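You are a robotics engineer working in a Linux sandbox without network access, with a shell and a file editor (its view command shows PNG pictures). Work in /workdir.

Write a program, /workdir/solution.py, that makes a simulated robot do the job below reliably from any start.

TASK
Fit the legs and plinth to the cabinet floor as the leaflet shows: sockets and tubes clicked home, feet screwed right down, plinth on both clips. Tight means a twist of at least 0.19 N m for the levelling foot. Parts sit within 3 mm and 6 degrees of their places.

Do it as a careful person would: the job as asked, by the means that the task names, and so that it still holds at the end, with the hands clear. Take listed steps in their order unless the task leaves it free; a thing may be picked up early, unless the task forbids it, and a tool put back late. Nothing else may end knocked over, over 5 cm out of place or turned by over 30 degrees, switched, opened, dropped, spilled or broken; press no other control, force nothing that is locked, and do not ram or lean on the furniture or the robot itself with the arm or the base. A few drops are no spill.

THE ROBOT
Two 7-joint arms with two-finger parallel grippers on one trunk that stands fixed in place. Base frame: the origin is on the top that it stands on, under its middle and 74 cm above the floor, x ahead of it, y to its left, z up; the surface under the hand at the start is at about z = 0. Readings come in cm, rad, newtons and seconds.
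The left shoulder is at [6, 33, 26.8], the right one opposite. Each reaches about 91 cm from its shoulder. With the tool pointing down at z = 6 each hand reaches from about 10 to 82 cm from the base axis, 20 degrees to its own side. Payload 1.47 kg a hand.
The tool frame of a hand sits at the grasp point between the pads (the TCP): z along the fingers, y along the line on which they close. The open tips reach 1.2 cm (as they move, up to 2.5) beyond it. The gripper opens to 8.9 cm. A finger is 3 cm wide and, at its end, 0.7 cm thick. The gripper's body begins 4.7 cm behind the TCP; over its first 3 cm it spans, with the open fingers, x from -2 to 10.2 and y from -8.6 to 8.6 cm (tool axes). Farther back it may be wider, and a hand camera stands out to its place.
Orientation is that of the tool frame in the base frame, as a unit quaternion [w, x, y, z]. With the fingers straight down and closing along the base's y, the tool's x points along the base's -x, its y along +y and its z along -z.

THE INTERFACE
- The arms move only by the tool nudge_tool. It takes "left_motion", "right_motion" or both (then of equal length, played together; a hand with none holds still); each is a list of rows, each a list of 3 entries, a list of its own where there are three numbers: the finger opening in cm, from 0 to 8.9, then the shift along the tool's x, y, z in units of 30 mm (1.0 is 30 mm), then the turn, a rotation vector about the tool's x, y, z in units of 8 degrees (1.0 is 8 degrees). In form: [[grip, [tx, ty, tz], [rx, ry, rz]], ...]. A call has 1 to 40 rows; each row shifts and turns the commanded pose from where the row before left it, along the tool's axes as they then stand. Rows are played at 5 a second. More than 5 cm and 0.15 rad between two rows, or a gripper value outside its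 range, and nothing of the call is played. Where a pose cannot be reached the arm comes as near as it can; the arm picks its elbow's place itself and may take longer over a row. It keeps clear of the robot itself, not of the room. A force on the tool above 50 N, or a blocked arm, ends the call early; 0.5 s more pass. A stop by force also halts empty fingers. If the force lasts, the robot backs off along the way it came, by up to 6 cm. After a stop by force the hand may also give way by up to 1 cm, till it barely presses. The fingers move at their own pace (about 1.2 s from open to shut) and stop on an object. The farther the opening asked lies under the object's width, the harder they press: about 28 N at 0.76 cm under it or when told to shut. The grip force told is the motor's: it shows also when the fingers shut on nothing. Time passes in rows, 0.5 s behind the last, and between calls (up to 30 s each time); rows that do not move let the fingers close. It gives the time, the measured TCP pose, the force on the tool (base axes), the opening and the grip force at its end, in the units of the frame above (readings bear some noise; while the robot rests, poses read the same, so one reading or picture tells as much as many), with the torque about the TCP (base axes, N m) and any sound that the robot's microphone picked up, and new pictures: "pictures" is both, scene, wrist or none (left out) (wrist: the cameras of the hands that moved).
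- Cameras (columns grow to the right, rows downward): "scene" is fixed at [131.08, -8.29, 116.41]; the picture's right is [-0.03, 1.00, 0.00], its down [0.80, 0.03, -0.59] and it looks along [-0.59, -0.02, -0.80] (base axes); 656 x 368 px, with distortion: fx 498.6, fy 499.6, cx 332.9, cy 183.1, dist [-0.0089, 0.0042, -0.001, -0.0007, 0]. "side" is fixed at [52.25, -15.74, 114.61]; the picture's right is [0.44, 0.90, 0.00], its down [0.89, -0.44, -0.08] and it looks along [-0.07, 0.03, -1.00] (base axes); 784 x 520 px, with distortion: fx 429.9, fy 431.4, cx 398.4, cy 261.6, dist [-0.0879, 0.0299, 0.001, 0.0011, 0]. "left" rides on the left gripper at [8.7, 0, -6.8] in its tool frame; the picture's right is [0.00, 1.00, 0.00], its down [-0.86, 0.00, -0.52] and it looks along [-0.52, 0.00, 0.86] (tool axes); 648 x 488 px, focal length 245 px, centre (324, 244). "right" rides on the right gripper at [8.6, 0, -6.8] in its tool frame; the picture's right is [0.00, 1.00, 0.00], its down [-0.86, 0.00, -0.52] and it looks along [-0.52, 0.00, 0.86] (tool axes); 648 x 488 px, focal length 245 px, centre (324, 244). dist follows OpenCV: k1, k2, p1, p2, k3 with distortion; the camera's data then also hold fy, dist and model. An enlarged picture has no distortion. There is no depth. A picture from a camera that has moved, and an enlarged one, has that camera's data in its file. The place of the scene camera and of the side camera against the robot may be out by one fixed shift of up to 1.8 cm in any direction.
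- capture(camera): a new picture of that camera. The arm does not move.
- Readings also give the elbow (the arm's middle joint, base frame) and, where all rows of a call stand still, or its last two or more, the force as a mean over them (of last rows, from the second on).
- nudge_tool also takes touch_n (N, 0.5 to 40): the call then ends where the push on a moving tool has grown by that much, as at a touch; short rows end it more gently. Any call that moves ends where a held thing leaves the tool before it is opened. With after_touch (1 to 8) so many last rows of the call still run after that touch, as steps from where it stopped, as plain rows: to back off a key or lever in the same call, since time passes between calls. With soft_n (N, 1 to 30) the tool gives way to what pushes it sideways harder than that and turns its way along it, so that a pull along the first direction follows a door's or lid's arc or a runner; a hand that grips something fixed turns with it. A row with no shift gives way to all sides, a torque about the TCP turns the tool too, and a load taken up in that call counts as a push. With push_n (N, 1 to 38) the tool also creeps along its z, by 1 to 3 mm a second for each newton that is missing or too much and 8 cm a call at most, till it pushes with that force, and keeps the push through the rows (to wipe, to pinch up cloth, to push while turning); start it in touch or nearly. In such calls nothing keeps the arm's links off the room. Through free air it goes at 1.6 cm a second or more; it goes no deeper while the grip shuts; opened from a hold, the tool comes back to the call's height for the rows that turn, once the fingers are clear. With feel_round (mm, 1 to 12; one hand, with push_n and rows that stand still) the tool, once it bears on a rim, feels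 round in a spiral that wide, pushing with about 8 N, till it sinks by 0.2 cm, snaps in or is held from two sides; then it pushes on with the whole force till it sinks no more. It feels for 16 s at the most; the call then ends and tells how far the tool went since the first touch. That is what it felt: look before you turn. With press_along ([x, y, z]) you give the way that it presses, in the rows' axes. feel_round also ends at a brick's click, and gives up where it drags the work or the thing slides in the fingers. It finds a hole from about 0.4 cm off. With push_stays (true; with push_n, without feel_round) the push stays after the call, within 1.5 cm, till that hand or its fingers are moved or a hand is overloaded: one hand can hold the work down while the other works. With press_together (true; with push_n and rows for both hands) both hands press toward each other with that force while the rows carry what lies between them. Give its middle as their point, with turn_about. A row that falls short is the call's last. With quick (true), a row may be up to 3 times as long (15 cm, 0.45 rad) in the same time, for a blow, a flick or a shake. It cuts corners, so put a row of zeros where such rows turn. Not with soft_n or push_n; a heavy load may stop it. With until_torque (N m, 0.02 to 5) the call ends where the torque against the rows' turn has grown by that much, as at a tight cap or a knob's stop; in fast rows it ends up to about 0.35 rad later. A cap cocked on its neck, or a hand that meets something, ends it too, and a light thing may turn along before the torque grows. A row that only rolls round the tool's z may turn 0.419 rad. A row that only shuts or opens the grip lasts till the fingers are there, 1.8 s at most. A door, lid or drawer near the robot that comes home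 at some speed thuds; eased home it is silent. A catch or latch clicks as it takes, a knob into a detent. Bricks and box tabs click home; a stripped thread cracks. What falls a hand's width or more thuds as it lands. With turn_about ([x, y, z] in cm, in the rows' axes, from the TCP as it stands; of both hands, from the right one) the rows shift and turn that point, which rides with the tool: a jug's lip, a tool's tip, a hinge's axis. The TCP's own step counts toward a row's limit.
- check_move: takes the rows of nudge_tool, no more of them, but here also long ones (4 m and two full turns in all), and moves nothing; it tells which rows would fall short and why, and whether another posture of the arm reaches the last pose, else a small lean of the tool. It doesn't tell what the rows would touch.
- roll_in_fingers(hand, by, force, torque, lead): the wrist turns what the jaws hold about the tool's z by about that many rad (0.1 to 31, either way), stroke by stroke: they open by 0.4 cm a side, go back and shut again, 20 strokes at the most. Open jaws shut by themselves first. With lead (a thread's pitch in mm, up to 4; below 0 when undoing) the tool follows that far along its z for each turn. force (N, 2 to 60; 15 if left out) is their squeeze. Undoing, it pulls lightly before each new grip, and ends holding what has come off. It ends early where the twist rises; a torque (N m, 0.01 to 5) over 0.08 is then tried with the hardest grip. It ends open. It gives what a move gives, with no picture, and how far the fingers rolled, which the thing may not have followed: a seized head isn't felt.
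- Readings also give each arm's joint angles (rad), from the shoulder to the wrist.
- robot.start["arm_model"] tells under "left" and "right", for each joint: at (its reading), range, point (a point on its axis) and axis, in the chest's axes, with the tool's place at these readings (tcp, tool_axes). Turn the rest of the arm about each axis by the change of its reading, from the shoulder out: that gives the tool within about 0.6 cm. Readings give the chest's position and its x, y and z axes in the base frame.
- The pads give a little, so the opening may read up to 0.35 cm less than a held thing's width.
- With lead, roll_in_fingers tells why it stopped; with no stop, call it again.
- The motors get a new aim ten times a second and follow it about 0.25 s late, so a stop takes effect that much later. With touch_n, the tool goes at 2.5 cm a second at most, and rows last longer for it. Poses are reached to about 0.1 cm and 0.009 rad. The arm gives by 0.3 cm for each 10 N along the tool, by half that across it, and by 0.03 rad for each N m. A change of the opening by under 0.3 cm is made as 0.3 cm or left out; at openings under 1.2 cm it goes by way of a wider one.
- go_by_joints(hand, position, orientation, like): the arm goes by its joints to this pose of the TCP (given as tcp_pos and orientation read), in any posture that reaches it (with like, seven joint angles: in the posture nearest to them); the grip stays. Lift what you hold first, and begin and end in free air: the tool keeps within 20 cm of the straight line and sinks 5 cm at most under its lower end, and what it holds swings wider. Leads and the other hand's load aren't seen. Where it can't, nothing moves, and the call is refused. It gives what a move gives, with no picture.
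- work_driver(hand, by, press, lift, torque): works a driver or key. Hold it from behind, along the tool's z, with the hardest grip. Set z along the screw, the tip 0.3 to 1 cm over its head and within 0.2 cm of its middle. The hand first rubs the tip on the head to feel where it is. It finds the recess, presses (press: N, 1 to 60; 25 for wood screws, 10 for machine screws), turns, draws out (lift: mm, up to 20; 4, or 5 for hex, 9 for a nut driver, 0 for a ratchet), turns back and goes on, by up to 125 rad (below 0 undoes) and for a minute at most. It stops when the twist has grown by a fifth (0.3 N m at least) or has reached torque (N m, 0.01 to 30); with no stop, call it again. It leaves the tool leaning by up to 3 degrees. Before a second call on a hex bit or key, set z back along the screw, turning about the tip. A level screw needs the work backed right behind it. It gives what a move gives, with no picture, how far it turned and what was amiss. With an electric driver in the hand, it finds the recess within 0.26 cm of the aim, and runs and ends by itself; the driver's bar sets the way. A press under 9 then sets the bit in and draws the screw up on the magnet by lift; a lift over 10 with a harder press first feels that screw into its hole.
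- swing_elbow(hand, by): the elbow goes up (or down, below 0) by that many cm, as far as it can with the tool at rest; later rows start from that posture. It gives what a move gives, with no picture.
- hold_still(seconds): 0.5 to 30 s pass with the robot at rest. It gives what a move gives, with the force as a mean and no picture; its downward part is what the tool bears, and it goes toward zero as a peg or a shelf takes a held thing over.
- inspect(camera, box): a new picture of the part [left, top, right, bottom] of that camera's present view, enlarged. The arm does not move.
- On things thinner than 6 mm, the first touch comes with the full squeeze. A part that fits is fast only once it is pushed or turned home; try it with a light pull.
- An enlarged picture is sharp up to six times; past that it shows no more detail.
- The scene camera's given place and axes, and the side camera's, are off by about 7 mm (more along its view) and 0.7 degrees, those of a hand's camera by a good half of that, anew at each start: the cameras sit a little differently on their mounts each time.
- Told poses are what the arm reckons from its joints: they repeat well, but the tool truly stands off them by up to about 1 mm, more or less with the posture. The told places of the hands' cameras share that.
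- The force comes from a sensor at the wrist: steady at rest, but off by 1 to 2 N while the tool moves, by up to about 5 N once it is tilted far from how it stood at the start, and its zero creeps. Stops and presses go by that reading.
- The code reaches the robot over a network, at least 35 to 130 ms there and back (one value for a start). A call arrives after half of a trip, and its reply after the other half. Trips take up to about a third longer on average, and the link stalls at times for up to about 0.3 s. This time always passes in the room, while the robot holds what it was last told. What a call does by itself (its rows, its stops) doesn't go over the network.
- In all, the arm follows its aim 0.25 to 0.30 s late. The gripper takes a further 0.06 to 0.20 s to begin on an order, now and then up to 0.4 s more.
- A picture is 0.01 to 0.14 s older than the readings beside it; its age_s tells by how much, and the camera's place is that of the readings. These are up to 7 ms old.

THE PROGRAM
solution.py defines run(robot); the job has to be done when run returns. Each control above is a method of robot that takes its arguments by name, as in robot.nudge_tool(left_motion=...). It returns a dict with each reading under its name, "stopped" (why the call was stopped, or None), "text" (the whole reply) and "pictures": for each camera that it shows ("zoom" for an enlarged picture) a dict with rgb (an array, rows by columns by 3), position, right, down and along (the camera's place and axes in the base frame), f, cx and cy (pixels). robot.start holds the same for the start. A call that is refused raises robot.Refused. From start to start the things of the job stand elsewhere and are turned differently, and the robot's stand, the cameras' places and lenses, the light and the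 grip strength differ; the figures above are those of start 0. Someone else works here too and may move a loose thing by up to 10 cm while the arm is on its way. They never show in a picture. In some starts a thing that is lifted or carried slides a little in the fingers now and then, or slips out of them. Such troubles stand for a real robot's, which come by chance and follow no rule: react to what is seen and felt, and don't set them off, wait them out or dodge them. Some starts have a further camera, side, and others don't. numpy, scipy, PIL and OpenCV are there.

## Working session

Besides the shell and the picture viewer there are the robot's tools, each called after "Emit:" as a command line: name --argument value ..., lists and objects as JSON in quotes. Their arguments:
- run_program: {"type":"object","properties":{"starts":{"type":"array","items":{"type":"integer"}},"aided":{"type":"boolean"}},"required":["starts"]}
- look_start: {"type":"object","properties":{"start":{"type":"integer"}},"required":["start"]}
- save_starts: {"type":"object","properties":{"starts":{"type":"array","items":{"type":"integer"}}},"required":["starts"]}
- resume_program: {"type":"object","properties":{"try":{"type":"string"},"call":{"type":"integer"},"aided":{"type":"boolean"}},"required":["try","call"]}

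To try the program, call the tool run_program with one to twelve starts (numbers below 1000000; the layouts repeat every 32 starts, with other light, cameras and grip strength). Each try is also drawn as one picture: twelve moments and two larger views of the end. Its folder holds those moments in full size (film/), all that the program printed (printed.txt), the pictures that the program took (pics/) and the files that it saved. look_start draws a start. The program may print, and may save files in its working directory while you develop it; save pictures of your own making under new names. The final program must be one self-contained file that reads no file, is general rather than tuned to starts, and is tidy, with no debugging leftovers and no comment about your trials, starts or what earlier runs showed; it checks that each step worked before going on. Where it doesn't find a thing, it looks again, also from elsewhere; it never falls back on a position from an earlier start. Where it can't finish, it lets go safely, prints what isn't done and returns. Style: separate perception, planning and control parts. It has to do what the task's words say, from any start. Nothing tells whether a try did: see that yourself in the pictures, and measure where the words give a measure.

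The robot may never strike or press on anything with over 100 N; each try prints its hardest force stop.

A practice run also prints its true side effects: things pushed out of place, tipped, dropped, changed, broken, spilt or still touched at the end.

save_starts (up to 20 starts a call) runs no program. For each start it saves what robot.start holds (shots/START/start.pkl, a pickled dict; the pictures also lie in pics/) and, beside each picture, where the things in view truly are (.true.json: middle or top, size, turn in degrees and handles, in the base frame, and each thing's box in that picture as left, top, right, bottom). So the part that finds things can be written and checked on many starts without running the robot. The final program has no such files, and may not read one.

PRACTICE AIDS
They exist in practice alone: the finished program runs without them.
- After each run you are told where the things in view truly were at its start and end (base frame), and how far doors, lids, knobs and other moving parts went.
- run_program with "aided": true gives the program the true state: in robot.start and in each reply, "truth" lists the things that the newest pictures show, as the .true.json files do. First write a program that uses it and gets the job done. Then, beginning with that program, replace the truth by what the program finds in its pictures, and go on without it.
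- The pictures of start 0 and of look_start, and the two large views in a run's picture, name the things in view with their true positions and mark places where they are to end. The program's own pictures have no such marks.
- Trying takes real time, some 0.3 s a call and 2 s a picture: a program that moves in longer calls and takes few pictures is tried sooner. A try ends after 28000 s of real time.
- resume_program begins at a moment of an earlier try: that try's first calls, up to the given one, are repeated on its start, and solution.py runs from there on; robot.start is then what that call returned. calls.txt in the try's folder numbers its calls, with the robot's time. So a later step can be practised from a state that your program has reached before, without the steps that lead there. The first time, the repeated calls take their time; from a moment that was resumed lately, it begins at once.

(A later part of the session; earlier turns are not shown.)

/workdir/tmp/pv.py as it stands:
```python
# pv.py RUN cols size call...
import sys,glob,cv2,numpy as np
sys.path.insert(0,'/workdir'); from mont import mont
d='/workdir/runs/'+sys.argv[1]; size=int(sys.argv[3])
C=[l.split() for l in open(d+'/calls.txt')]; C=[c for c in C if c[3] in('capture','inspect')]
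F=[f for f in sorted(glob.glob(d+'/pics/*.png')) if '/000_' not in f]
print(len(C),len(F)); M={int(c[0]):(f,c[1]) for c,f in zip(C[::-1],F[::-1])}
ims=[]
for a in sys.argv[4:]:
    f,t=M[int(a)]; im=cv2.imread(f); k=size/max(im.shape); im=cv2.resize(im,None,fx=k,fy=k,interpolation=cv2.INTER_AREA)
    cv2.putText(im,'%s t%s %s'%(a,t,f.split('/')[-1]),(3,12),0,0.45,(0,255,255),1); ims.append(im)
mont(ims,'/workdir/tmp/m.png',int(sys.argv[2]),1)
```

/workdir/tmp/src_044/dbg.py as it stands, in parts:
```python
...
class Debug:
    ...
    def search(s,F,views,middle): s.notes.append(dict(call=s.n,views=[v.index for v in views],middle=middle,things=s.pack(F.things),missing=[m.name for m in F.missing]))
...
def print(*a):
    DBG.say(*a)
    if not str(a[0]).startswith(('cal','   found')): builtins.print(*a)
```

View /workdir/runs/044_start297/film.png

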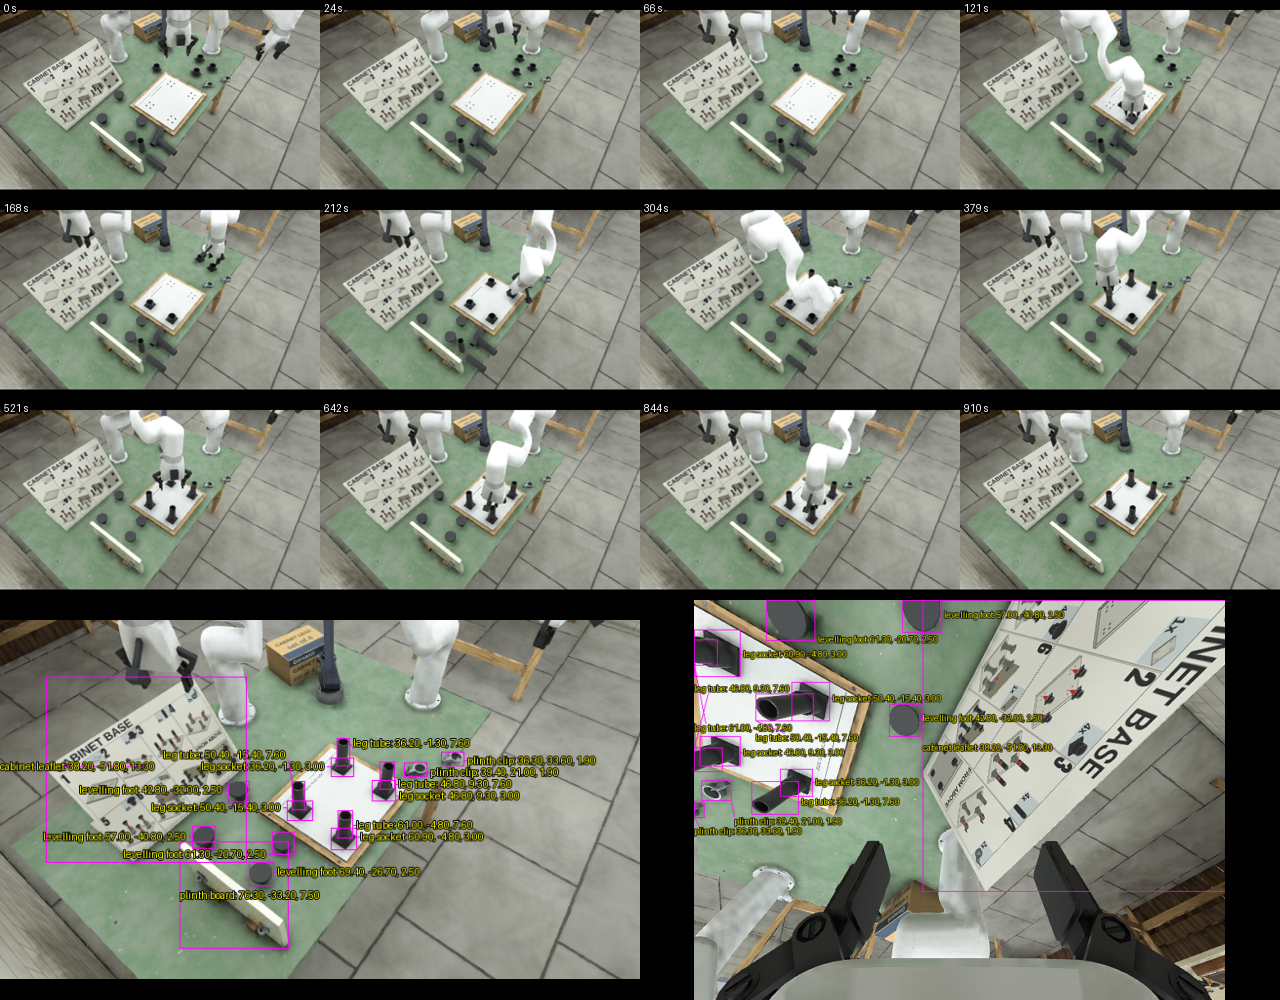

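```bash
cd /workdir && python3 tmp/pv.py 044_start297 3 520 262 270 278 285 317 319 321 342 344
```

```text
140 140
```

View /workdir/tmp/m.png

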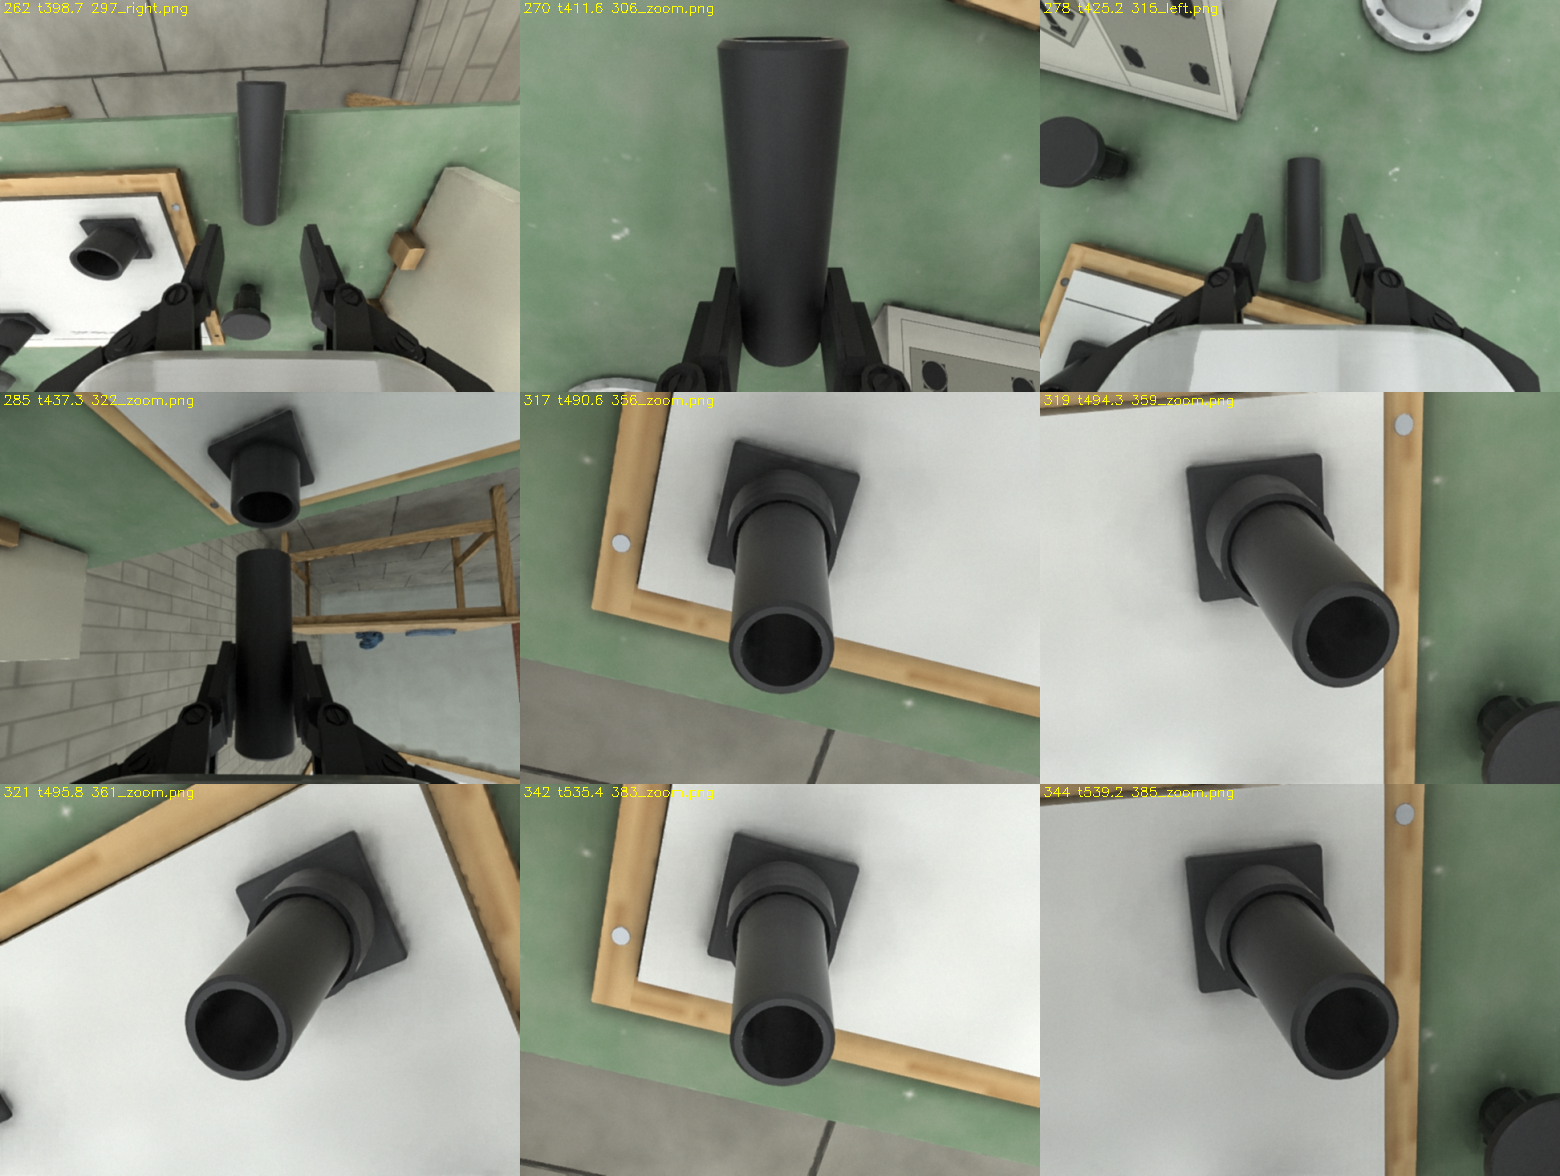

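```bash
cd /workdir && python3 tmp/pv.py 044_start297 3 620 192 217 258 317 319 285; grep -n "def tell_ends" -A32 src/p2*.py; grep -n "^TUBE" -B2 -A8 src/p1_base.py; grep -n "^SEATS" -B14 -A10 src/*.py
```

```text
140 140
src/p2b.py:168:def tell_ends(tube, views, others):
src/p2b.py-169-    """A tube clicks in only with its tapered end. Gives its pose as it is and end for end, and how well each fits."""
src/p2b.py-170-    ways = [tube.pose, tube.pose @ pose(2 * TUBE.centre) @ turn(X, np.pi)]
src/p2b.py-171-    return ways, np.array([[fit_resting(Thing(TUBE, way), [view], others, 0.4)[1] for way in ways] for view in views])
274-HOLE_RADIUS = 0.43
275-RACK_FLOOR = 0.4
276:TUBE_WIDTH = 3.11
277-PIN_OUT, EYE_OUT = 4.25, 1.89     # from the leg's axis to the clip's pin, and on to the plinth's middle
278-
279-SOCKET = Shape(
280-    "socket", (cylinder(2.04, 1.5, 4.1, bore=1.62, chamfer=0.18), block(4.95, 4.95, 0.95, 1.5),
281-               *(cylinder(0.4, 0, 0.95, tuple(at)) for at in PEGS)),
282-    "dark", (Hold(0, 3.1, 1.3), Hold(0, 3.5, 0.9), Hold(0, 3.7, 0.5), Hold(0, 3.1, 0.6, 0.8, (30, 90)),
283-             Hold(1, 1.2, 0.8)),
284-    symmetry=4, rests=(UPRIGHT, (100, 0), (180, 0)))
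285:TUBE = Shape(
286-    "tube", (cylinder(TUBE_WIDTH / 2, 0, 10.4, bore=1.21, chamfer=0.155, taper=0.14),),
287-    "dark", tuple(Hold(0, height, depth) for depth in (1.4, 0.6, 0.3, -0.2) for height in (6, 7.3, 8.6, 4.4, 3, 1.6)),
288-    symmetry=0, rests=(UPRIGHT, (90, 0)))
289-CLIP = Shape(
290-    "clip", (cylinder(2.07, 0, 1.57, bore=1.66), Prism((-0.58, 0.58), (1.9, 4.82), (0, 1.5)),
291-             cylinder(0.4, 1.5, 3.45, (0, PIN_OUT))),
292-    "grey dull", (*(Hold(1, 1.0, depth, aside) for depth in (0.8, 0.4) for aside in (-0.8, 0.8)),
293-                  Hold(0, 1.3, 0.55), Hold(0, 0.8, 0.3, pitches=(60, 120)), Hold(0, 0.8, 0.3, pitches=(-120, -60)),
src/p1_base.py-326-
src/p1_base.py-327-@dataclass(frozen=True)
src/p1_base.py-328-class Seat:
src/p1_base.py-329-    """Heights of a part's lowest point as it is fitted."""
src/p1_base.py-330-    mouth: float    # where it begins to enter
src/p1_base.py-331-    rest: float     # how far it sinks without force
src/p1_base.py-332-    home: float
src/p1_base.py-333-    lead: float = 3.0   # how far above the mouth it is lined up
src/p1_base.py-334-
src/p1_base.py-335-    @property
src/p1_base.py-336-    def stroke(self):
src/p1_base.py-337-        return self.mouth + self.lead - self.rest
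src/p1_base.py-338-
src/p1_base.py-339-
src/p1_base.py:340:SEATS = {SOCKET: Seat(1.8, 1.0, 0.9), TUBE: Seat(5.0, 2.5, 2.4), CLIP: Seat(12.8, 5.3, 5.0),
src/p1_base.py-341-         FOOT: Seat(12.8, 12.3, 11.4), PLINTH: Seat(3.8, 1.8, 1.8, lead=0.6)}      # in the leaflet's order
src/p1_base.py-342-THREAD_PITCH = 0.3
src/p1_base.py-343-TIGHT = 0.28        # N m
src/p1_base.py-344-
src/p1_base.py-345-FULL_OPEN = 8.9
src/p1_base.py-346-
src/p1_base.py-347-
src/p1_base.py-348-def tip_reach(gap):
src/p1_base.py-349-    """How far the fingertips reach beyond the TCP: the fingers swing on parallel links."""
src/p1_base.py-350-    return np.sqrt(5.5 ** 2 - (3.55 - (FULL_OPEN - gap) / 2) ** 2) - 3.0
```

View /workdir/tmp/m.png

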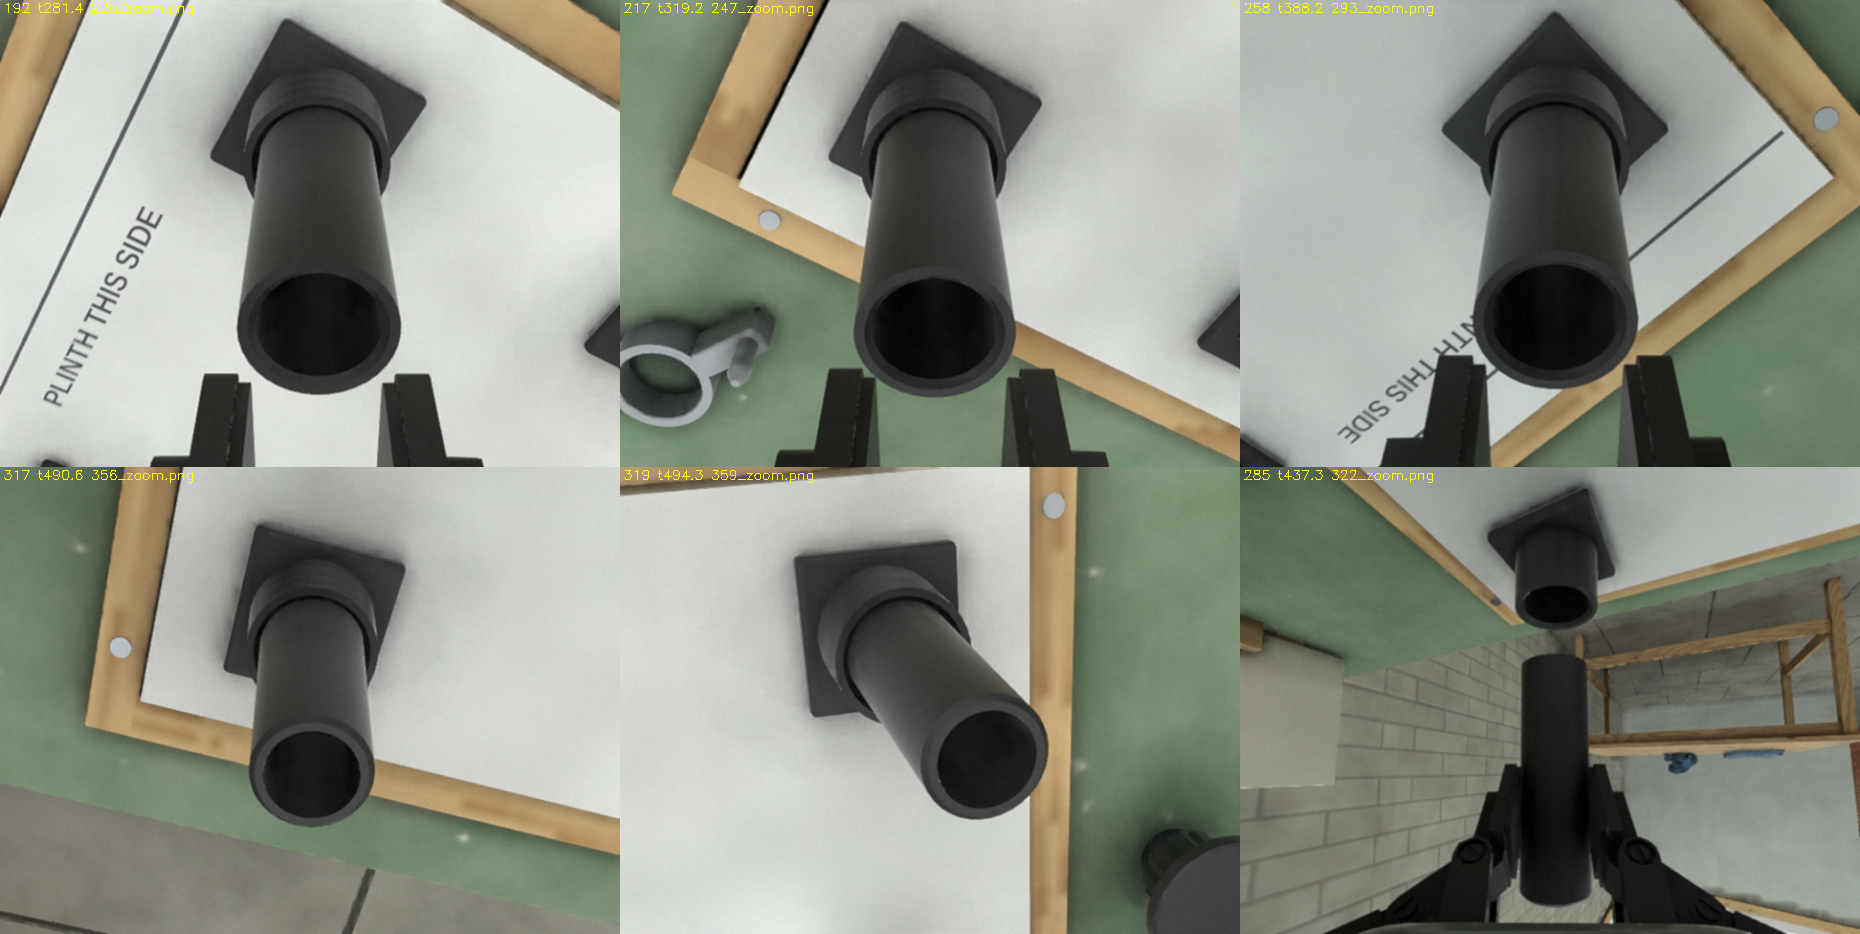

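```bash
cd /workdir && python3 tmp/pv.py 044_start297 4 470 154 155 156 157 159 160 161 162 164 165 166 167; cat src/p2b.py
```

```text
140 140


def hidden_by(thing, points, eye, margin):
    """Which points the thing, grown by the margin, hides from the eye."""
    rays, reach = unit(eye - points), thing.shape.reach + max(margin, 0)
    along = np.einsum("ij,ij->i", thing.centre - points, rays)
    aside = np.linalg.norm(points + along[:, None] * rays - thing.centre, axis=1)
    first, last = np.maximum(along - reach, 0.12), np.minimum(along + reach, np.linalg.norm(eye - points, axis=1))
    near = np.flatnonzero((aside < reach) & (first < last))
    steps = np.linspace(first[near], last[near], int(14 + 2 * reach)).T
    hidden = np.zeros(len(points), bool)
    if len(near):
        hidden[near] = thing.depth(points[near, None] + steps[..., None] * rays[near, None], True).min(axis=1) < margin
    return hidden


def visible_edges(thing, view, others):
    """Points on the thing's edges that the view shows, and the edges' directions."""
    eye, spacing = view.pose[:3, 3], 0.2 + thing.shape.reach / 40
    edges = [piece.edges(apply(inverse(thing.pose), eye), min(spacing, 0.3 * piece.half.max()))
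             for piece in thing.shape.pieces]
    points, along = (np.vstack(column) for column in zip(*edges))
    points, along = apply(thing.pose, points), along @ thing.pose[:3, :3].T
    seen = np.flatnonzero(view.shows(points))
    for cover, margin in [(thing, -0.02)] + [(other, 0.1) for other in others]:
        seen = seen[~hidden_by(cover, points[seen], eye, margin)]
    return points[seen], along[seen]


STEPS = 16      # samples to each side of an edge


def edge_profiles(thing, view, others, freedoms, reach):
    """For each visible edge point: the contrast across the edge within `reach`, in STEPS steps to
    each side, and by how many steps each freedom shifts the edge."""
    points, along = visible_edges(thing, view, others)
    if not len(points):
        return np.zeros((0, 2 * STEPS + 1)), np.zeros((0, len(freedoms)))
    pixels, depths = view.project(points)
    tangents = unit(view.project(points + 0.01 * along)[0] - pixels)
    normals = tangents[:, ::-1] * (1, -1)
    step = np.maximum(reach * view.focal / depths / STEPS, 0.25)[:, None]
    line = pixels[:, None] + (np.arange(-STEPS, STEPS + 1) * step)[..., None] * normals[:, None]
    across, beside = (np.maximum(step, 1) * normals)[:, None], (1.5 * np.maximum(step, 1) * tangents)[:, None]
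    outer, inner = (sum(sample(view.features, line + side * across + k * beside) for k in (-1, 0, 1)) / 3
                    for side in (1, -1))
    change = (outer - inner) * (1, 1.5, 0.7)
    change[..., 0] /= 0.25 + (outer[..., 0] + inner[..., 0]) / 2
    contrast = np.linalg.norm(change, axis=2)
    contrast *= (sample(view.open_sight, line + 3 * across) * sample(view.open_sight, line - 3 * across)) > 0.99
    moved = points + 0.01 * (freedoms[:, None, :3] + np.cross(freedoms[:, None, 3:], points - thing.centre))
    return contrast, (100 * (view.project(moved)[0] - pixels) * normals / step).sum(axis=2).T


def best_step(merit, shifts, spread, rng):
    """Search at random, ever more narrowly, for the move that puts most edges on contrast."""
    best, rows = np.zeros(shifts.shape[1]), np.arange(len(merit))
    padded = np.pad(merit, ((0, 0), (1, 1)), constant_values=np.median(merit))
    for narrowing in (1, 0.45, 0.2, 0.08):
        tries = np.vstack([best, best + narrowing * spread * rng.uniform(-1, 1, (60 * len(best), len(best)))])
        columns = np.clip(np.round(tries @ shifts.T).astype(int) + STEPS + 1, 0, 2 * STEPS + 2)
        best = tries[np.argmax(padded[rows, columns].sum(axis=1))]
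    return best


def ridges(contrast):
    """Where each profile of contrast has a peak, and the peak's place to a fraction of a step."""
    left, middle, right = contrast[:, :-2], contrast[:, 1:-1], contrast[:, 2:]
    peak = (middle > left) & (middle >= right) & (left > 0) & (right > 0) & (middle > 0.06)
    peak &= middle > 0.6 * ndimage.maximum_filter1d(contrast, STEPS // 2 + 1)[:, 1:-1]
    places = np.arange(1 - STEPS, STEPS) + (right - left) / np.maximum(4 * middle - 2 * left - 2 * right, 1e-6)
    return np.where(peak, places, 1e3)


def fit_edges(thing, views, others, freedoms, reach):
    """Move the thing by up to about `reach` so that its edges lie on those in the views.

    A freedom is a shift and a turn about the thing's middle (six numbers). Gives the moved thing
    and the share of its edges that were found.
    """
    rng, found = np.random.default_rng(0), 0.0
    for span in [reach * share for share in (1, 0.7, 0.4) if reach * share > 0.25] + [0.25, 0.2]:
        profiles = [edge_profiles(thing, view, others, freedoms, span) for view in views]
        if sum(len(contrast) for contrast, _ in profiles) < 30:
            return thing, 0.0
        contrast, shifts = (np.vstack(column) for column in zip(*profiles))
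        few = slice(None, None, len(contrast) // 400 + 1)
        move = best_step(contrast[few] / (contrast[few] + 0.2), shifts[few], 0.8 * span, rng)
        places, damping = ridges(contrast), np.eye(len(move)) * (STEPS / span) ** 2
        move = np.linalg.solve(shifts.T @ shifts + 0.3 * damping, shifts.T @ shifts @ move)  # drop what no edge shows
        for _ in range(4):
            apart = places - (shifts @ move)[:, None]
            miss = apart[np.arange(len(apart)), np.abs(apart).argmin(axis=1)]
            weighted = shifts.T * np.exp(-(miss / 3) ** 2)
            move += np.linalg.solve(weighted @ shifts + damping, weighted @ miss)
        twist = move @ freedoms
        spin = Rotation.from_rotvec(twist[3:]).as_matrix()
        thing = Thing(thing.shape, pose(thing.centre + twist[:3], spin) @ pose(-thing.centre) @ thing.pose)
        found = np.mean(np.abs(miss) < 4)
    return thing, found


def freedoms_of(shape, shifts, turns=()):
    """Shifts along and turns about these axes, the turns scaled to move the shape's ends by about 1 cm."""
    return np.array([np.r_[axis, 0, 0, 0] for axis in shifts] + [np.r_[0, 0, 0, axis / shape.reach] for axis in turns])


def fit_resting(thing, views, others, reach):
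    """Fit a thing that can only slide and turn on its support."""
    spins_unseen = thing.shape.symmetry == 0 and abs(thing.pose[2, 2]) > 0.99
    return fit_edges(thing, views, others, freedoms_of(thing.shape, (X, Y), () if spins_unseen else (Z,)), reach)


def fit_leaning(thing, views, others):
    """Fit a thing that may be propped up on something, at any slant."""
    tilts = pose(thing.centre) @ np.vstack([turn(X, rad([0, -20, 20])), turn(Y, rad([-20, 20]))]) @ pose(-thing.centre)
    freedoms = freedoms_of(thing.shape, (X, Y, Z), (X, Y, Z))
    fits = [fit_edges(Thing(thing.shape, guess), views, others, freedoms, 1.0) for guess in tilts @ thing.pose]
    return fit_edges(max(fits, key=lambda fit: fit[1])[0], views, others, freedoms, 0.5)


def edge_count(thing, views, others):
    return sum(len(visible_edges(thing, view, others)[0]) for view in views)


def fit_held(thing, tool, views, others, knocked=False):
    """Fit a thing that may have slid or turned between the fingers.

    Unless the thing has been knocked, a move has to show clearly to be believed.
    """
    def moved(seen):
        return np.linalg.norm(seen.corners - thing.corners, axis=1).max()

    def merit(fit):
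        in_sight = min(edge_count(fit[0], views, others) / max(expected, 70), 1)
        doubt = 0.04 if knocked or len(views) > 1 else 0.13
        return (fit[1] - 0.3) * in_sight - doubt * np.sqrt(min(moved(fit[0]), 3))

    def best(guesses, reach, turns=()):
        freedoms = freedoms_of(shape, axes * [[1], [0.3], [1]], turns)
        return max((fit_edges(Thing(shape, guess), views, others, freedoms, reach) for guess in guesses), key=merit)

    shape, axes, pinch, start = thing.shape, tool[:3, :3].T, tool @ pose(1.2 * Z), thing.pose
    expected, pivots = edge_count(thing, views, others), [axes[1]] + [thing.pose[:3, 2]] * (shape is SOCKET)
    if expected < 38:
        return thing, 0.0
    steady = fit_edges(thing, views, others, freedoms_of(shape, 0.3 * axes), 0.2)
    if shape is PLINTH:
        start = best(raised(start, np.arange(0, -5, -1.5)), 1.2, pivots)[0].pose
        start = best(start @ pose(np.outer(np.arange(-10, 11, 2), X)), 1.2, pivots)[0].pose
    slid = best(pinch @ pose(np.outer([0, 1, -1], X + Z)) @ inverse(pinch) @ start, 1.2)[0]
    turned = best(pinch @ turn(Y, rad([0, 7, -7, 15, -15, 25, -25])) @ inverse(pinch) @ start, 1.2, pivots)[0]
    free = best([thing.pose, slid.pose, turned.pose], 0.4, pivots)
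    print("   found steady %.2f free %.2f moved %.2f" % (steady[1], free[1], moved(free[0])), ((free[0].centre - thing.centre) @ axes.T).round(2))  #DBG
    has_moved = moved(free[0]) > 0.22 + shape.reach / 90 and merit(free) > merit(steady) + 0.06
    if shape is PLINTH:     # seen whole and from two sides, it shows small moves too
        return best([free[0].pose if has_moved else thing.pose], 0.4, pivots)
    return free if has_moved else (thing, steady[1])


def fit_seated(thing, views, others):
    """Fit a part in its seat. A clip may have turned on its tube: the turn that explains most edges is taken."""
    turns = rad(np.arange(0, 360, 6 if thing.shape is CLIP else 360))
    return max((fit_resting(Thing(thing.shape, guess), views, others, 0.6) for guess in thing.pose @ turn(Z, turns)),
               key=lambda fit: (fit[1] - 0.3) * edge_count(fit[0], views, others))


def tell_ends(tube, views, others):
    """A tube clicks in only with its tapered end. Gives its pose as it is and end for end, and how well each fits."""
    ways = [tube.pose, tube.pose @ pose(2 * TUBE.centre) @ turn(X, np.pi)]
    return ways, np.array([[fit_resting(Thing(TUBE, way), [view], others, 0.4)[1] for way in ways] for view in views])
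```

View /workdir/tmp/m.png

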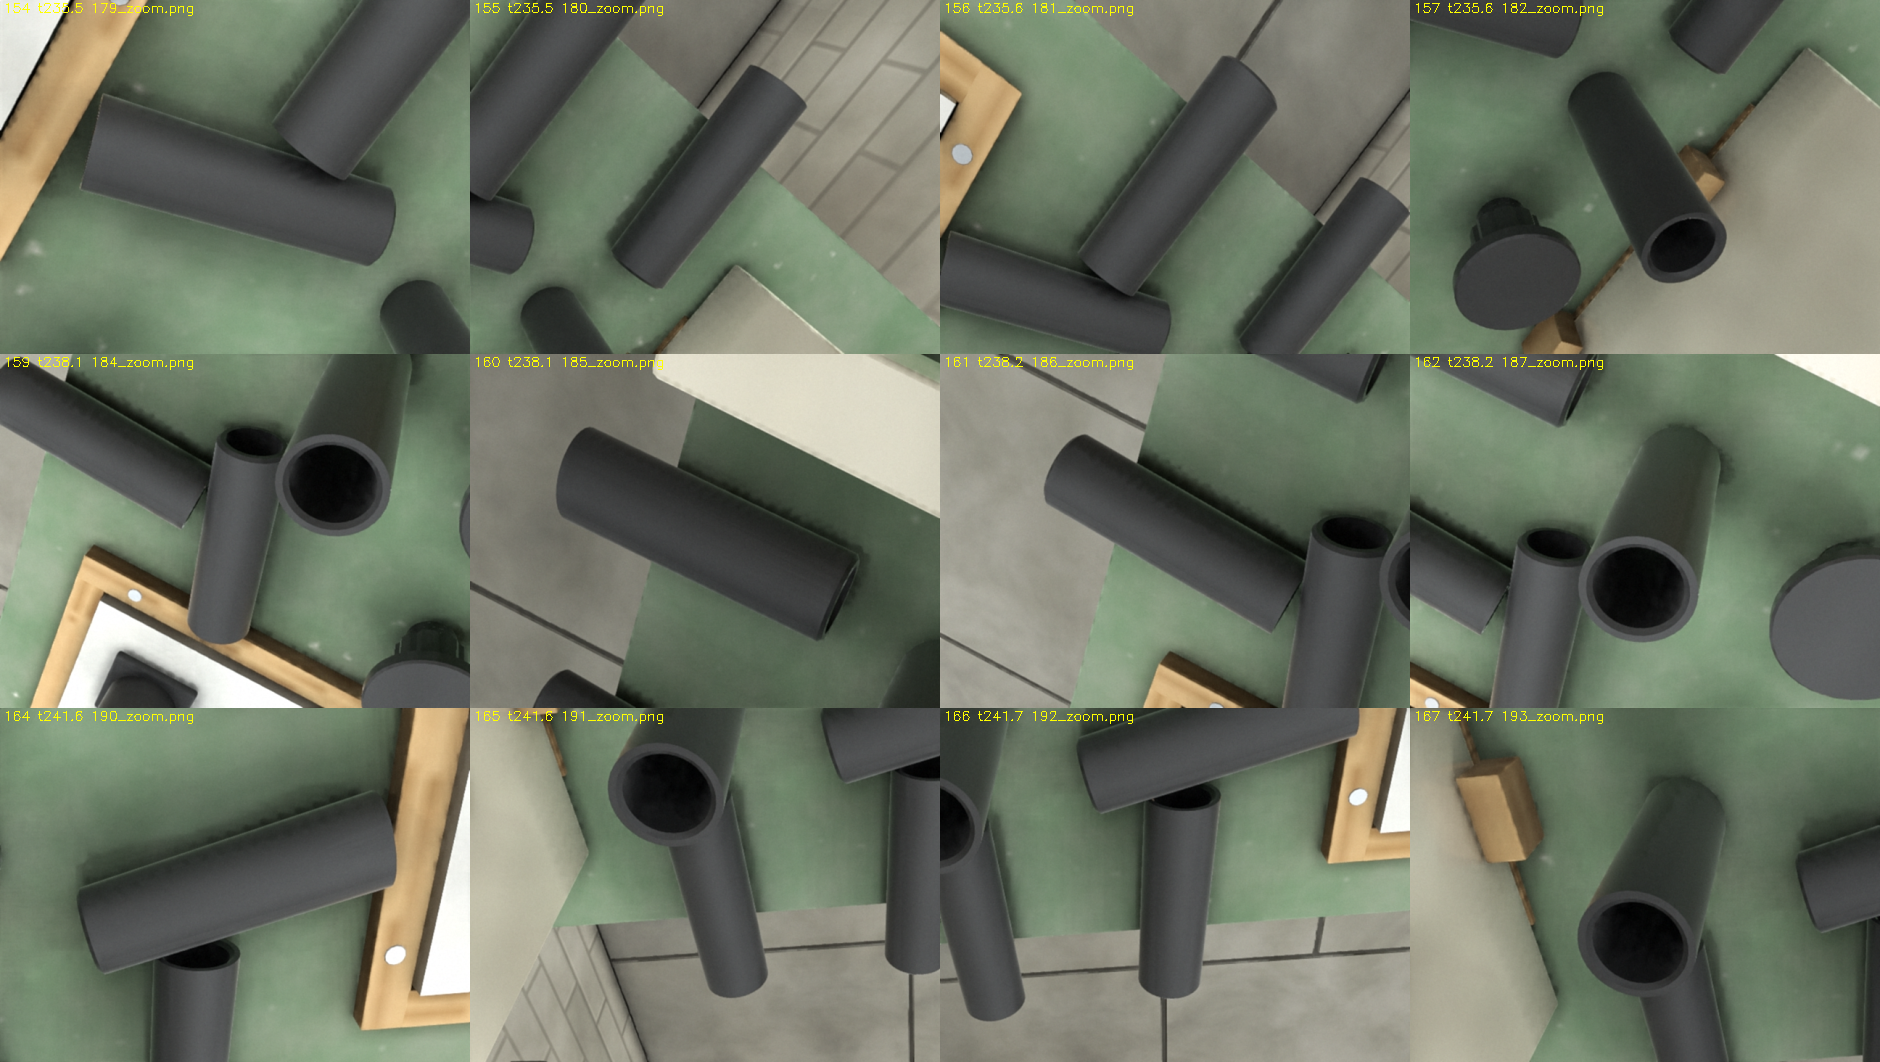

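```bash
cd /workdir && python3 - <<'E'
import glob,re,numpy as np
R=[]
for f in sorted(glob.glob('runs/0[2-4]*/dbg.txt')):
    for l in open(f):
        if ' ends ' in l:
            m=re.search(r'(\[\[.*\]\])',l)
            if m:
                s=np.array(eval(m.group(1)))
                if s.mean(0).max()>=0.55 and len(s)>=2: R.append((abs(s[:,0].sum()-s[:,1].sum()),f.split('/')[1],l.strip()))
R.sort()
print(len(R), np.percentile([r[0] for r in R],[1,5,10,25,50,75]).round(2))
for r in R[:22]: print('%.2f'%r[0],r[1],r[2])
E
cat src/p3b.py
```

```text
565 [0.12 0.2  0.26 0.33 0.42 0.51]
0.03 042_start219 453 t772  ends [ 64. -18.   2.] [[0.79, 0.9], [0.81, 0.89], [0.97, 0.75]]
0.08 029_start44 270 t440  ends [58. -7.  3.] [[0.73, 0.65], [0.86, 0.8], [0.8, 0.86]]
0.08 031_start72 199 t298  ends [ 86. -18.   2.] [[0.49, 0.51], [0.74, 0.82], [0.99, 0.97]]
0.10 029_start35 188 t294  ends [ 64. -10.   5.] [[0.82, 0.72], [0.53, 0.55], [0.66, 0.64]]
0.11 032_start24 184 t308  ends [ 74. -21.   2.] [[0.85, 0.96], [0.72, 0.64], [0.75, 0.83]]
0.12 039_start168 181 t304  ends [ 86. -18.   2.] [[0.81, 0.95], [0.88, 0.91], [0.82, 0.77]]
0.12 039_start178 164 t252  ends [ 67. -14.   5.] [[0.78, 0.71], [0.8, 0.68], [0.53, 0.6]]
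0.13 032_start20 169 t277  ends [ 60. -22.   5.] [[0.78, 0.71], [0.76, 0.69], [0.55, 0.56]]
0.13 038_start137 169 t250  ends [ 76. -10.   2.] [[0.88, 0.88], [0.82, 0.78], [0.99, 0.9]]
0.13 039_start174 207 t311  ends [ 62. -26.   2.] [[0.86, 0.78], [0.77, 0.89], [0.83, 0.92]]
0.13 039_start177 172 t261  ends [ 65. -17.   2.] [[0.82, 0.93], [0.85, 0.75], [0.74, 0.86]]
0.13 027_start14 246 t402  ends [ 60. -30.   2.] [[0.93, 0.88], [0.88, 0.83], [0.87, 0.84]]
0.13 029_start32 301 t499  ends [ 59. -19.   5.] [[0.75, 0.66], [0.9, 0.72], [0.66, 0.8]]
0.13 038_start137 271 t458  ends [ 64. -22.   2.] [[0.82, 0.79], [0.73, 0.81], [0.85, 0.93]]
0.14 043_start251 172 t257  ends [ 61. -24.   5.] [[0.59, 0.56], [0.85, 0.66], [0.54, 0.62]]
0.14 027_start14 276 t443  ends [ 59. -30.   2.] [[0.84, 0.85], [0.81, 0.87], [0.79, 0.86]]
0.15 027_start0 228 t362  ends [ 47. -38.   2.] [[0.8, 0.91], [0.99, 1.0], [0.81, 0.84]]
0.15 032_start27 171 t280  ends [ 61. -24.   5.] [[0.67, 0.58], [0.8, 0.66], [0.6, 0.68]]
0.16 039_start168 181 t304  ends [ 72. -20.   5.] [[0.69, 0.63], [0.83, 0.76], [0.78, 0.75]]
0.16 024_start8 173 t254  ends [ 85. -18.   2.] [[0.95, 0.96], [0.71, 0.92], [0.87, 0.81]]
0.16 032_start29 169 t271  ends [ 62. -22.   2.] [[0.89, 0.86], [0.78, 0.88], [0.84, 0.93]]
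0.17 024_start17 219 t334  ends [ 65. -17.   2.] [[0.89, 0.99], [0.77, 0.78], [0.76, 0.82]]


BACK_OFF = 5.0              # from the grasp up to where the hand looks at the part
STEEPEST = rad(62)          # the most that the tool leans from pointing down


@dataclass
class Transfer:
    """How a thing is taken and where it is put."""
    merit: float
    hand: str
    grasp: np.ndarray       # the tool's pose in the thing's frame
    width: float
    opening: float
    target: np.ndarray


def tilt(tools):
    return np.pi - lean(tools)


def backed_off(tools, length=BACK_OFF):
    """Tool poses drawn back along the steepest way that lies in the plane of the fingers."""
    closing = tools[..., :3, 1]
    return pose(length * unit(Z - closing[..., 2:] * closing)) @ tools


def look_alikes(shape, poses, step=15):
    """These poses of a shape and those, turned about its axis, that serve as well."""
    spins = turn(Z, rad(np.arange(0, 360, 360 / shape.symmetry if shape.symmetry else step)))
    return (np.reshape(poses, (-1, 1, 4, 4)) @ spins).reshape(-1, 4, 4)


def nearest_alike(thing, target):
    """The pose that serves as the target and takes the least turning of the thing."""
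    alikes = look_alikes(thing.shape, target, step=0.5)
    return alikes[np.argmax(np.einsum("nij,ij->n", alikes[:, :3, :3], thing.pose[:3, :3]))]


@lru_cache(maxsize=None)
def grasps_of(shape, hold):
    """The width of a pinch, the tool poses in the shape's frame that make it and touch nothing else,
    and for each how much of the pads' width has hold of the thing (0 to 1)."""
    piece = shape.pieces[hold.piece]
    width, root = 2 * piece.half[:2].min(), piece.centre * (1, 1, 0)
    spins = [spin for spin in range(0, 360, 10 if piece.round else 90)
             if 2 * piece.half[1 - spin // 90 % 2] < width + 0.01]
    pitches = [pitch for pitch in np.arange(-180, 180, 7.5) if hold.pitches[0] <= pitch <= hold.pitches[1]]
    spin, pitch, _ = rad(grid(spins, pitches, [0])).T
    grasps = (pose(root + hold.height * Z) @ turn(Z, spin) @ DOWN @ turn(Y, pitch)
              @ pose([hold.aside, 0, hold.depth - tip_reach(width)]))
    balls = carry(grasps, hand_balls(width))
    gaps = [other.depth(balls[..., :3]) - balls[..., 3] + 0.2 * (other is piece) for other in shape.pieces]
    axis = apply(inverse(grasps), root + np.outer(spaced(*piece.z, 0.05), Z))
    pinched = np.mean((np.abs(axis[..., 0]) < 1.5) & (axis[..., 2] < tip_reach(width) - 0.1), axis=1)
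    firmness = np.minimum(pinched * max(piece.half[2] / 1.5, 1), 1)
    good = (np.min(gaps, axis=(0, 2)) > 0.15) & (firmness > 0.3)
    if hold in BY_THE_PIN:      # the fingers have to close along the way that the pin swings
        good &= grasps[:, :3, 0] @ unit(root) >= 0.5
    return width, grasps[good], firmness[good]


def room_to_take(space, tools, width):
    """For each tool pose: the posture, the clearance on the way in, and the opening that gives it."""
    joints, room = space.check(np.stack([tools, backed_off(tools)]), PALM_BALLS)
    room, opening = room.min(axis=0), np.zeros(len(tools))
    good = np.flatnonzero(room > 0)
    if len(good):
        way_in, slacks = np.stack([tools[good], backed_off(tools[good], 3.5)]), np.array([1.0, 0.5, 0.25])
        rooms = [np.minimum(clearance(carry(way_in, hand_balls(width + 2 * slack)), space.things).min(axis=0), slack)
                 for slack in slacks]
        shut = clearance(carry(tools[good], hand_balls(width)), [])
        room[good] = np.minimum.reduce([room[good], np.max(rooms, axis=0), shut])
        opening[good] = width + 2 * slacks[np.argmax(rooms, axis=0)]
    return joints[0], room, opening


def room_to_put(space, tools, width, stroke):
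    """For each tool pose: the posture, and the clearance on the way down by `stroke` and out again."""
    joints, room = space.check(raised(tools[:, None], np.array([0, stroke / 2, stroke])), hand_balls(width + 0.8))
    return joints[:, 0], room.min(axis=1)


def opening_to_leave(thing, tool, width):
    """The opening with which the fingers are drawn back: wider than the whole thing if they would catch on it."""
    way_out = np.array([backed_off(tool, length) for length in spaced(0, BACK_OFF, 0.3)])
    if thing.depth(carry(way_out, hand_balls(width + 0.8))[..., :3]).min() < -0.1:
        width = 2 * np.abs(apply(inverse(tool), thing.corners)[:, 1]).max()
    return width + 0.8


def worth(room):
    return np.where(room > 0.12, np.minimum(room, 0.45) + 0.2 * np.minimum(room, 1), -np.inf)


def plan_put(space, joints, held, width, targets, stroke):
    """Of the target poses for a thing in the hand, the one that is easiest to put it in, or None."""
    tools = targets @ inverse(held)
    ends, room = room_to_put(space, tools, width, stroke)
    merits = worth(room + 0.1) - 0.2 * tilt(tools) - 0.1 * np.abs(ends - joints).max(axis=1)
    return targets[merits.argmax()] if np.isfinite(merits.max()) else None


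def plan_transfer(spaces, thing, targets, stroke, holds=None):
    """The best way for either hand to bring the thing to one of the target poses, or None."""
    shape, best, ideal = thing.shape, Transfer(-1e9, *[None] * 5), 1.5 * worth(PLENTY)
    start = thing.pose
    for hold, (hand, space) in itertools.product(holds or shape.holds, spaces.items()):
        width, grasps, firmness = grasps_of(shape, hold)
        tilts = np.arccos(np.clip(-grasps[:, :3, 2] @ targets[:, 2, :3].T, -1, 1))
        put_costs = np.where(tilts < STEEPEST, 0.12 * (tilts + tilts ** 2), np.inf)
        put_costs += 0.1 * np.maximum(grasps[:, :3, 0] @ targets[:, 2, :3].T, 0)    # a camera on top sees less
        costs = 0.3 * (1 - firmness) + 0.15 * tilt(start @ grasps) ** 2 + 0.3 * np.abs(grasps[:, :3, 1] @ start[2, :3])
        bounds = np.where(tilt(start @ grasps) < STEEPEST, ideal - costs - put_costs.min(axis=1), -np.inf)
        for batch in np.array_split(np.argsort(-bounds), 16):
            batch = batch[bounds[batch] > best.merit + 0.04]
            if not len(batch):
                break
            postures, rooms, openings = room_to_take(space, start @ grasps[batch], width)
            ease = worth(rooms) - np.maximum(np.abs(postures[:, 0]) - 1.7, 0)       # the mast bars the way backward
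            hopes = bounds[batch] - worth(PLENTY) + ease
            for n in np.argsort(-hopes)[:8]:
                allowed = np.flatnonzero(np.isfinite(put_costs[batch[n]]))
                if hopes[n] > best.merit + 0.02:
                    ends, room = room_to_put(space, targets[allowed] @ grasps[batch[n]], width, stroke)
                    merits = (ease[n] + 0.5 * worth(room) - costs[batch[n]] - put_costs[batch[n], allowed]
                              - 0.01 * np.abs(ends - postures[n]).sum(axis=1))
                    if merits.max() > best.merit:
                        best = Transfer(merits.max(), hand, grasps[batch[n]], width, openings[n],
                                        targets[allowed[merits.argmax()]])
                        best.dbg = (hold, "%.2f %.2f" % (rooms[n], room[merits.argmax()]))  #DBG
    return best if best.hand else None


def way_up(space, panel, tool, hand):
    """The tool pose that a load is lifted to: near the table's front edge, as far inland as there is room."""
    top, inland = backed_off(tool), panel[:3, 1]
    for shift in np.arange(TABLE_EDGE + 11 - (tool - panel)[:3, 3] @ inland, 1, -1.5):
        path = np.linspace(tool, pose(shift * inland) @ top, 16)[2:]
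        if np.all(space.check(path, hand)[1] > np.linspace(0.3, 0.9, len(path))):
            return path[-1]
    return top


def way_inland(space, panel, joints, goal, hand):
    """For a load taken near the table's front edge: a posture to pass, well over the table, if there is one."""
    ends = np.vstack([joints, space.kinematics.solve(goal[None])[0]])
    start, end = apply(inverse(panel), space.kinematics.frames(ends)[-1][:, :3, 3])
    if start[1] > -4 or abs(end[0] - start[0]) < 12:
        return []
    spots = apply(panel, grid([0.75 * start[0] + 0.25 * end[0]], [0], max(start[2], end[2]) + np.array([0, 4])))
    turned = space.kinematics.frames(0.65 * ends[0] + 0.35 * ends[1])[-1][:3, :3]
    postures, room = space.check(pose(spots, turned), hand)
    between = np.abs(postures - ends.mean(axis=0)) < np.ptp(ends, axis=0) / 2 + 0.8
    return postures[(room > 1.2) & between.all(axis=1)][:1]


def plinth_lane(place, start, target):
    """The poses that the plinth passes on its way from its rack round the legs to beside its place, or back."""
    lane = list(place @ pose([(-33, -9, 0), (-30, 2.5, 0), (0, 2.5, 0)]))
    nearest = np.argmin(distance(np.array(lane), start))
    if distance(target, place) < 8:
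        return lane[nearest:]
    return lane[nearest::-1] * bool(distance(start, target) > 5) + [target]


def free_spots(panel, things, near):
    """A few places, on the panel or beside it, where a part can be set down: roomy ones near a point first."""
    beside = [grid([-24, -28, 24, 28, 32], np.arange(-3, 25, 3), [0]), grid(np.arange(-21, 22, 3), [23, 27], [0])]
    spots = apply(panel, np.vstack([grid([0], [-1.5], [PANEL_TOP]), *beside]))
    room = np.min([thing.depth(spots + 2.5 * Z) for thing in things if thing.shape is not PANEL], axis=0)
    merit = np.where(room > 6.5, np.minimum(room, 11) - 0.08 * np.linalg.norm(spots - near, axis=1), -np.inf)
    chosen = []
    while len(chosen) < 4 and np.isfinite(merit).any():
        chosen.append(spots[merit.argmax()])
        merit[np.linalg.norm(spots - chosen[-1], axis=1) < 12] = -np.inf
    return chosen


def resting_poses(shape, rest, spot):
    """For each of twelve headings, the poses in which a shape can lie at a spot with this lean."""
    return pose(spot) @ turn(Z, rad(np.arange(0, 360, 30)))[:, None] @ look_alikes(shape, shape.lying(rest), 10)


def plan_staging(spaces, thing, spots, serves):
    """A transfer that sets the thing down in the open, upright if possible, in a pose that `serves`; or None."""
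    shape, choices = thing.shape, filter(None, (thing.shape.holds, thing.shape.makeshifts))
    for holds, rest, spot in itertools.product(choices, shape.rests + shape.tips, spots):
        headings = resting_poses(shape, rest, spot + 0.8 * Z * (rest in shape.tips))
        if rest == UPRIGHT and shape.symmetry != 1:
            headings = headings[None, :, 0]
        transfer = plan_transfer(spaces, thing, np.vstack(headings), BACK_OFF, holds)
        if transfer and not serves(Thing(shape, transfer.target)):
            headings = [poses for poses in headings if serves(Thing(shape, poses[0]))]
            transfer = headings and plan_transfer(spaces, thing, np.vstack(headings), BACK_OFF, holds)
        if transfer:
            return transfer
    return None


def plan_shove(space, panel, thing, length=6.0):
    """The tool poses before and after a push with shut fingers that brings a thing into the open; or None."""
    def shifted(way, by):
        return Thing(thing.shape, pose(by * way[:3, 0]) @ thing.pose)

    def openness(way):
        skin = apply(shifted(way, length).pose, thing.shape.skin)
        to_edge = apply(inverse(panel), skin)[:, 1] - TABLE_EDGE - 4
        return np.minimum(np.min([to_edge] + [other.depth(skin) for other in space.things], axis=0), 4).mean()

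    ways = turn(Z, np.arctan2(thing.pose[1, 2], thing.pose[0, 2]) + rad(np.arange(0, 360, 15)))
    hands = (turn(Z, rad([90, 270, 0, 180])) @ DOWN @ turn(Y, rad([0, 25, -25]))[:, None]).reshape(-1, 4, 4)
    for way in sorted(ways, key=openness, reverse=True)[:16]:
        if any(overlap(shifted(way, by), other) > 0.3 for by in spaced(1, length + 1, 2) for other in space.things):
            continue
        behind = thing.centre + way[:3, 0] * (((thing.corners - thing.centre) @ way[:3, 0]).min() - 2.2)
        tips = grid(behind[:1], behind[1:2], thing.corners[:, 2].min() + np.array([0.7, 1.2, 2.2]))
        starts = (pose(tips)[:, None] @ way @ hands @ pose(-tip_reach(0) * Z)).reshape(-1, 4, 4)
        stroke = np.stack([raised(starts, BACK_OFF), starts, pose((length + 1) * way[:3, 0]) @ starts])
        room = np.vstack([space.check(stroke, hand_balls(0))[1], clearance(carry(stroke[:2], hand_balls(0)), [thing])])
        if len(good := np.flatnonzero(room.min(axis=0) > 0.25)):
            return tuple(stroke[1:, good[0]])
    return None
```

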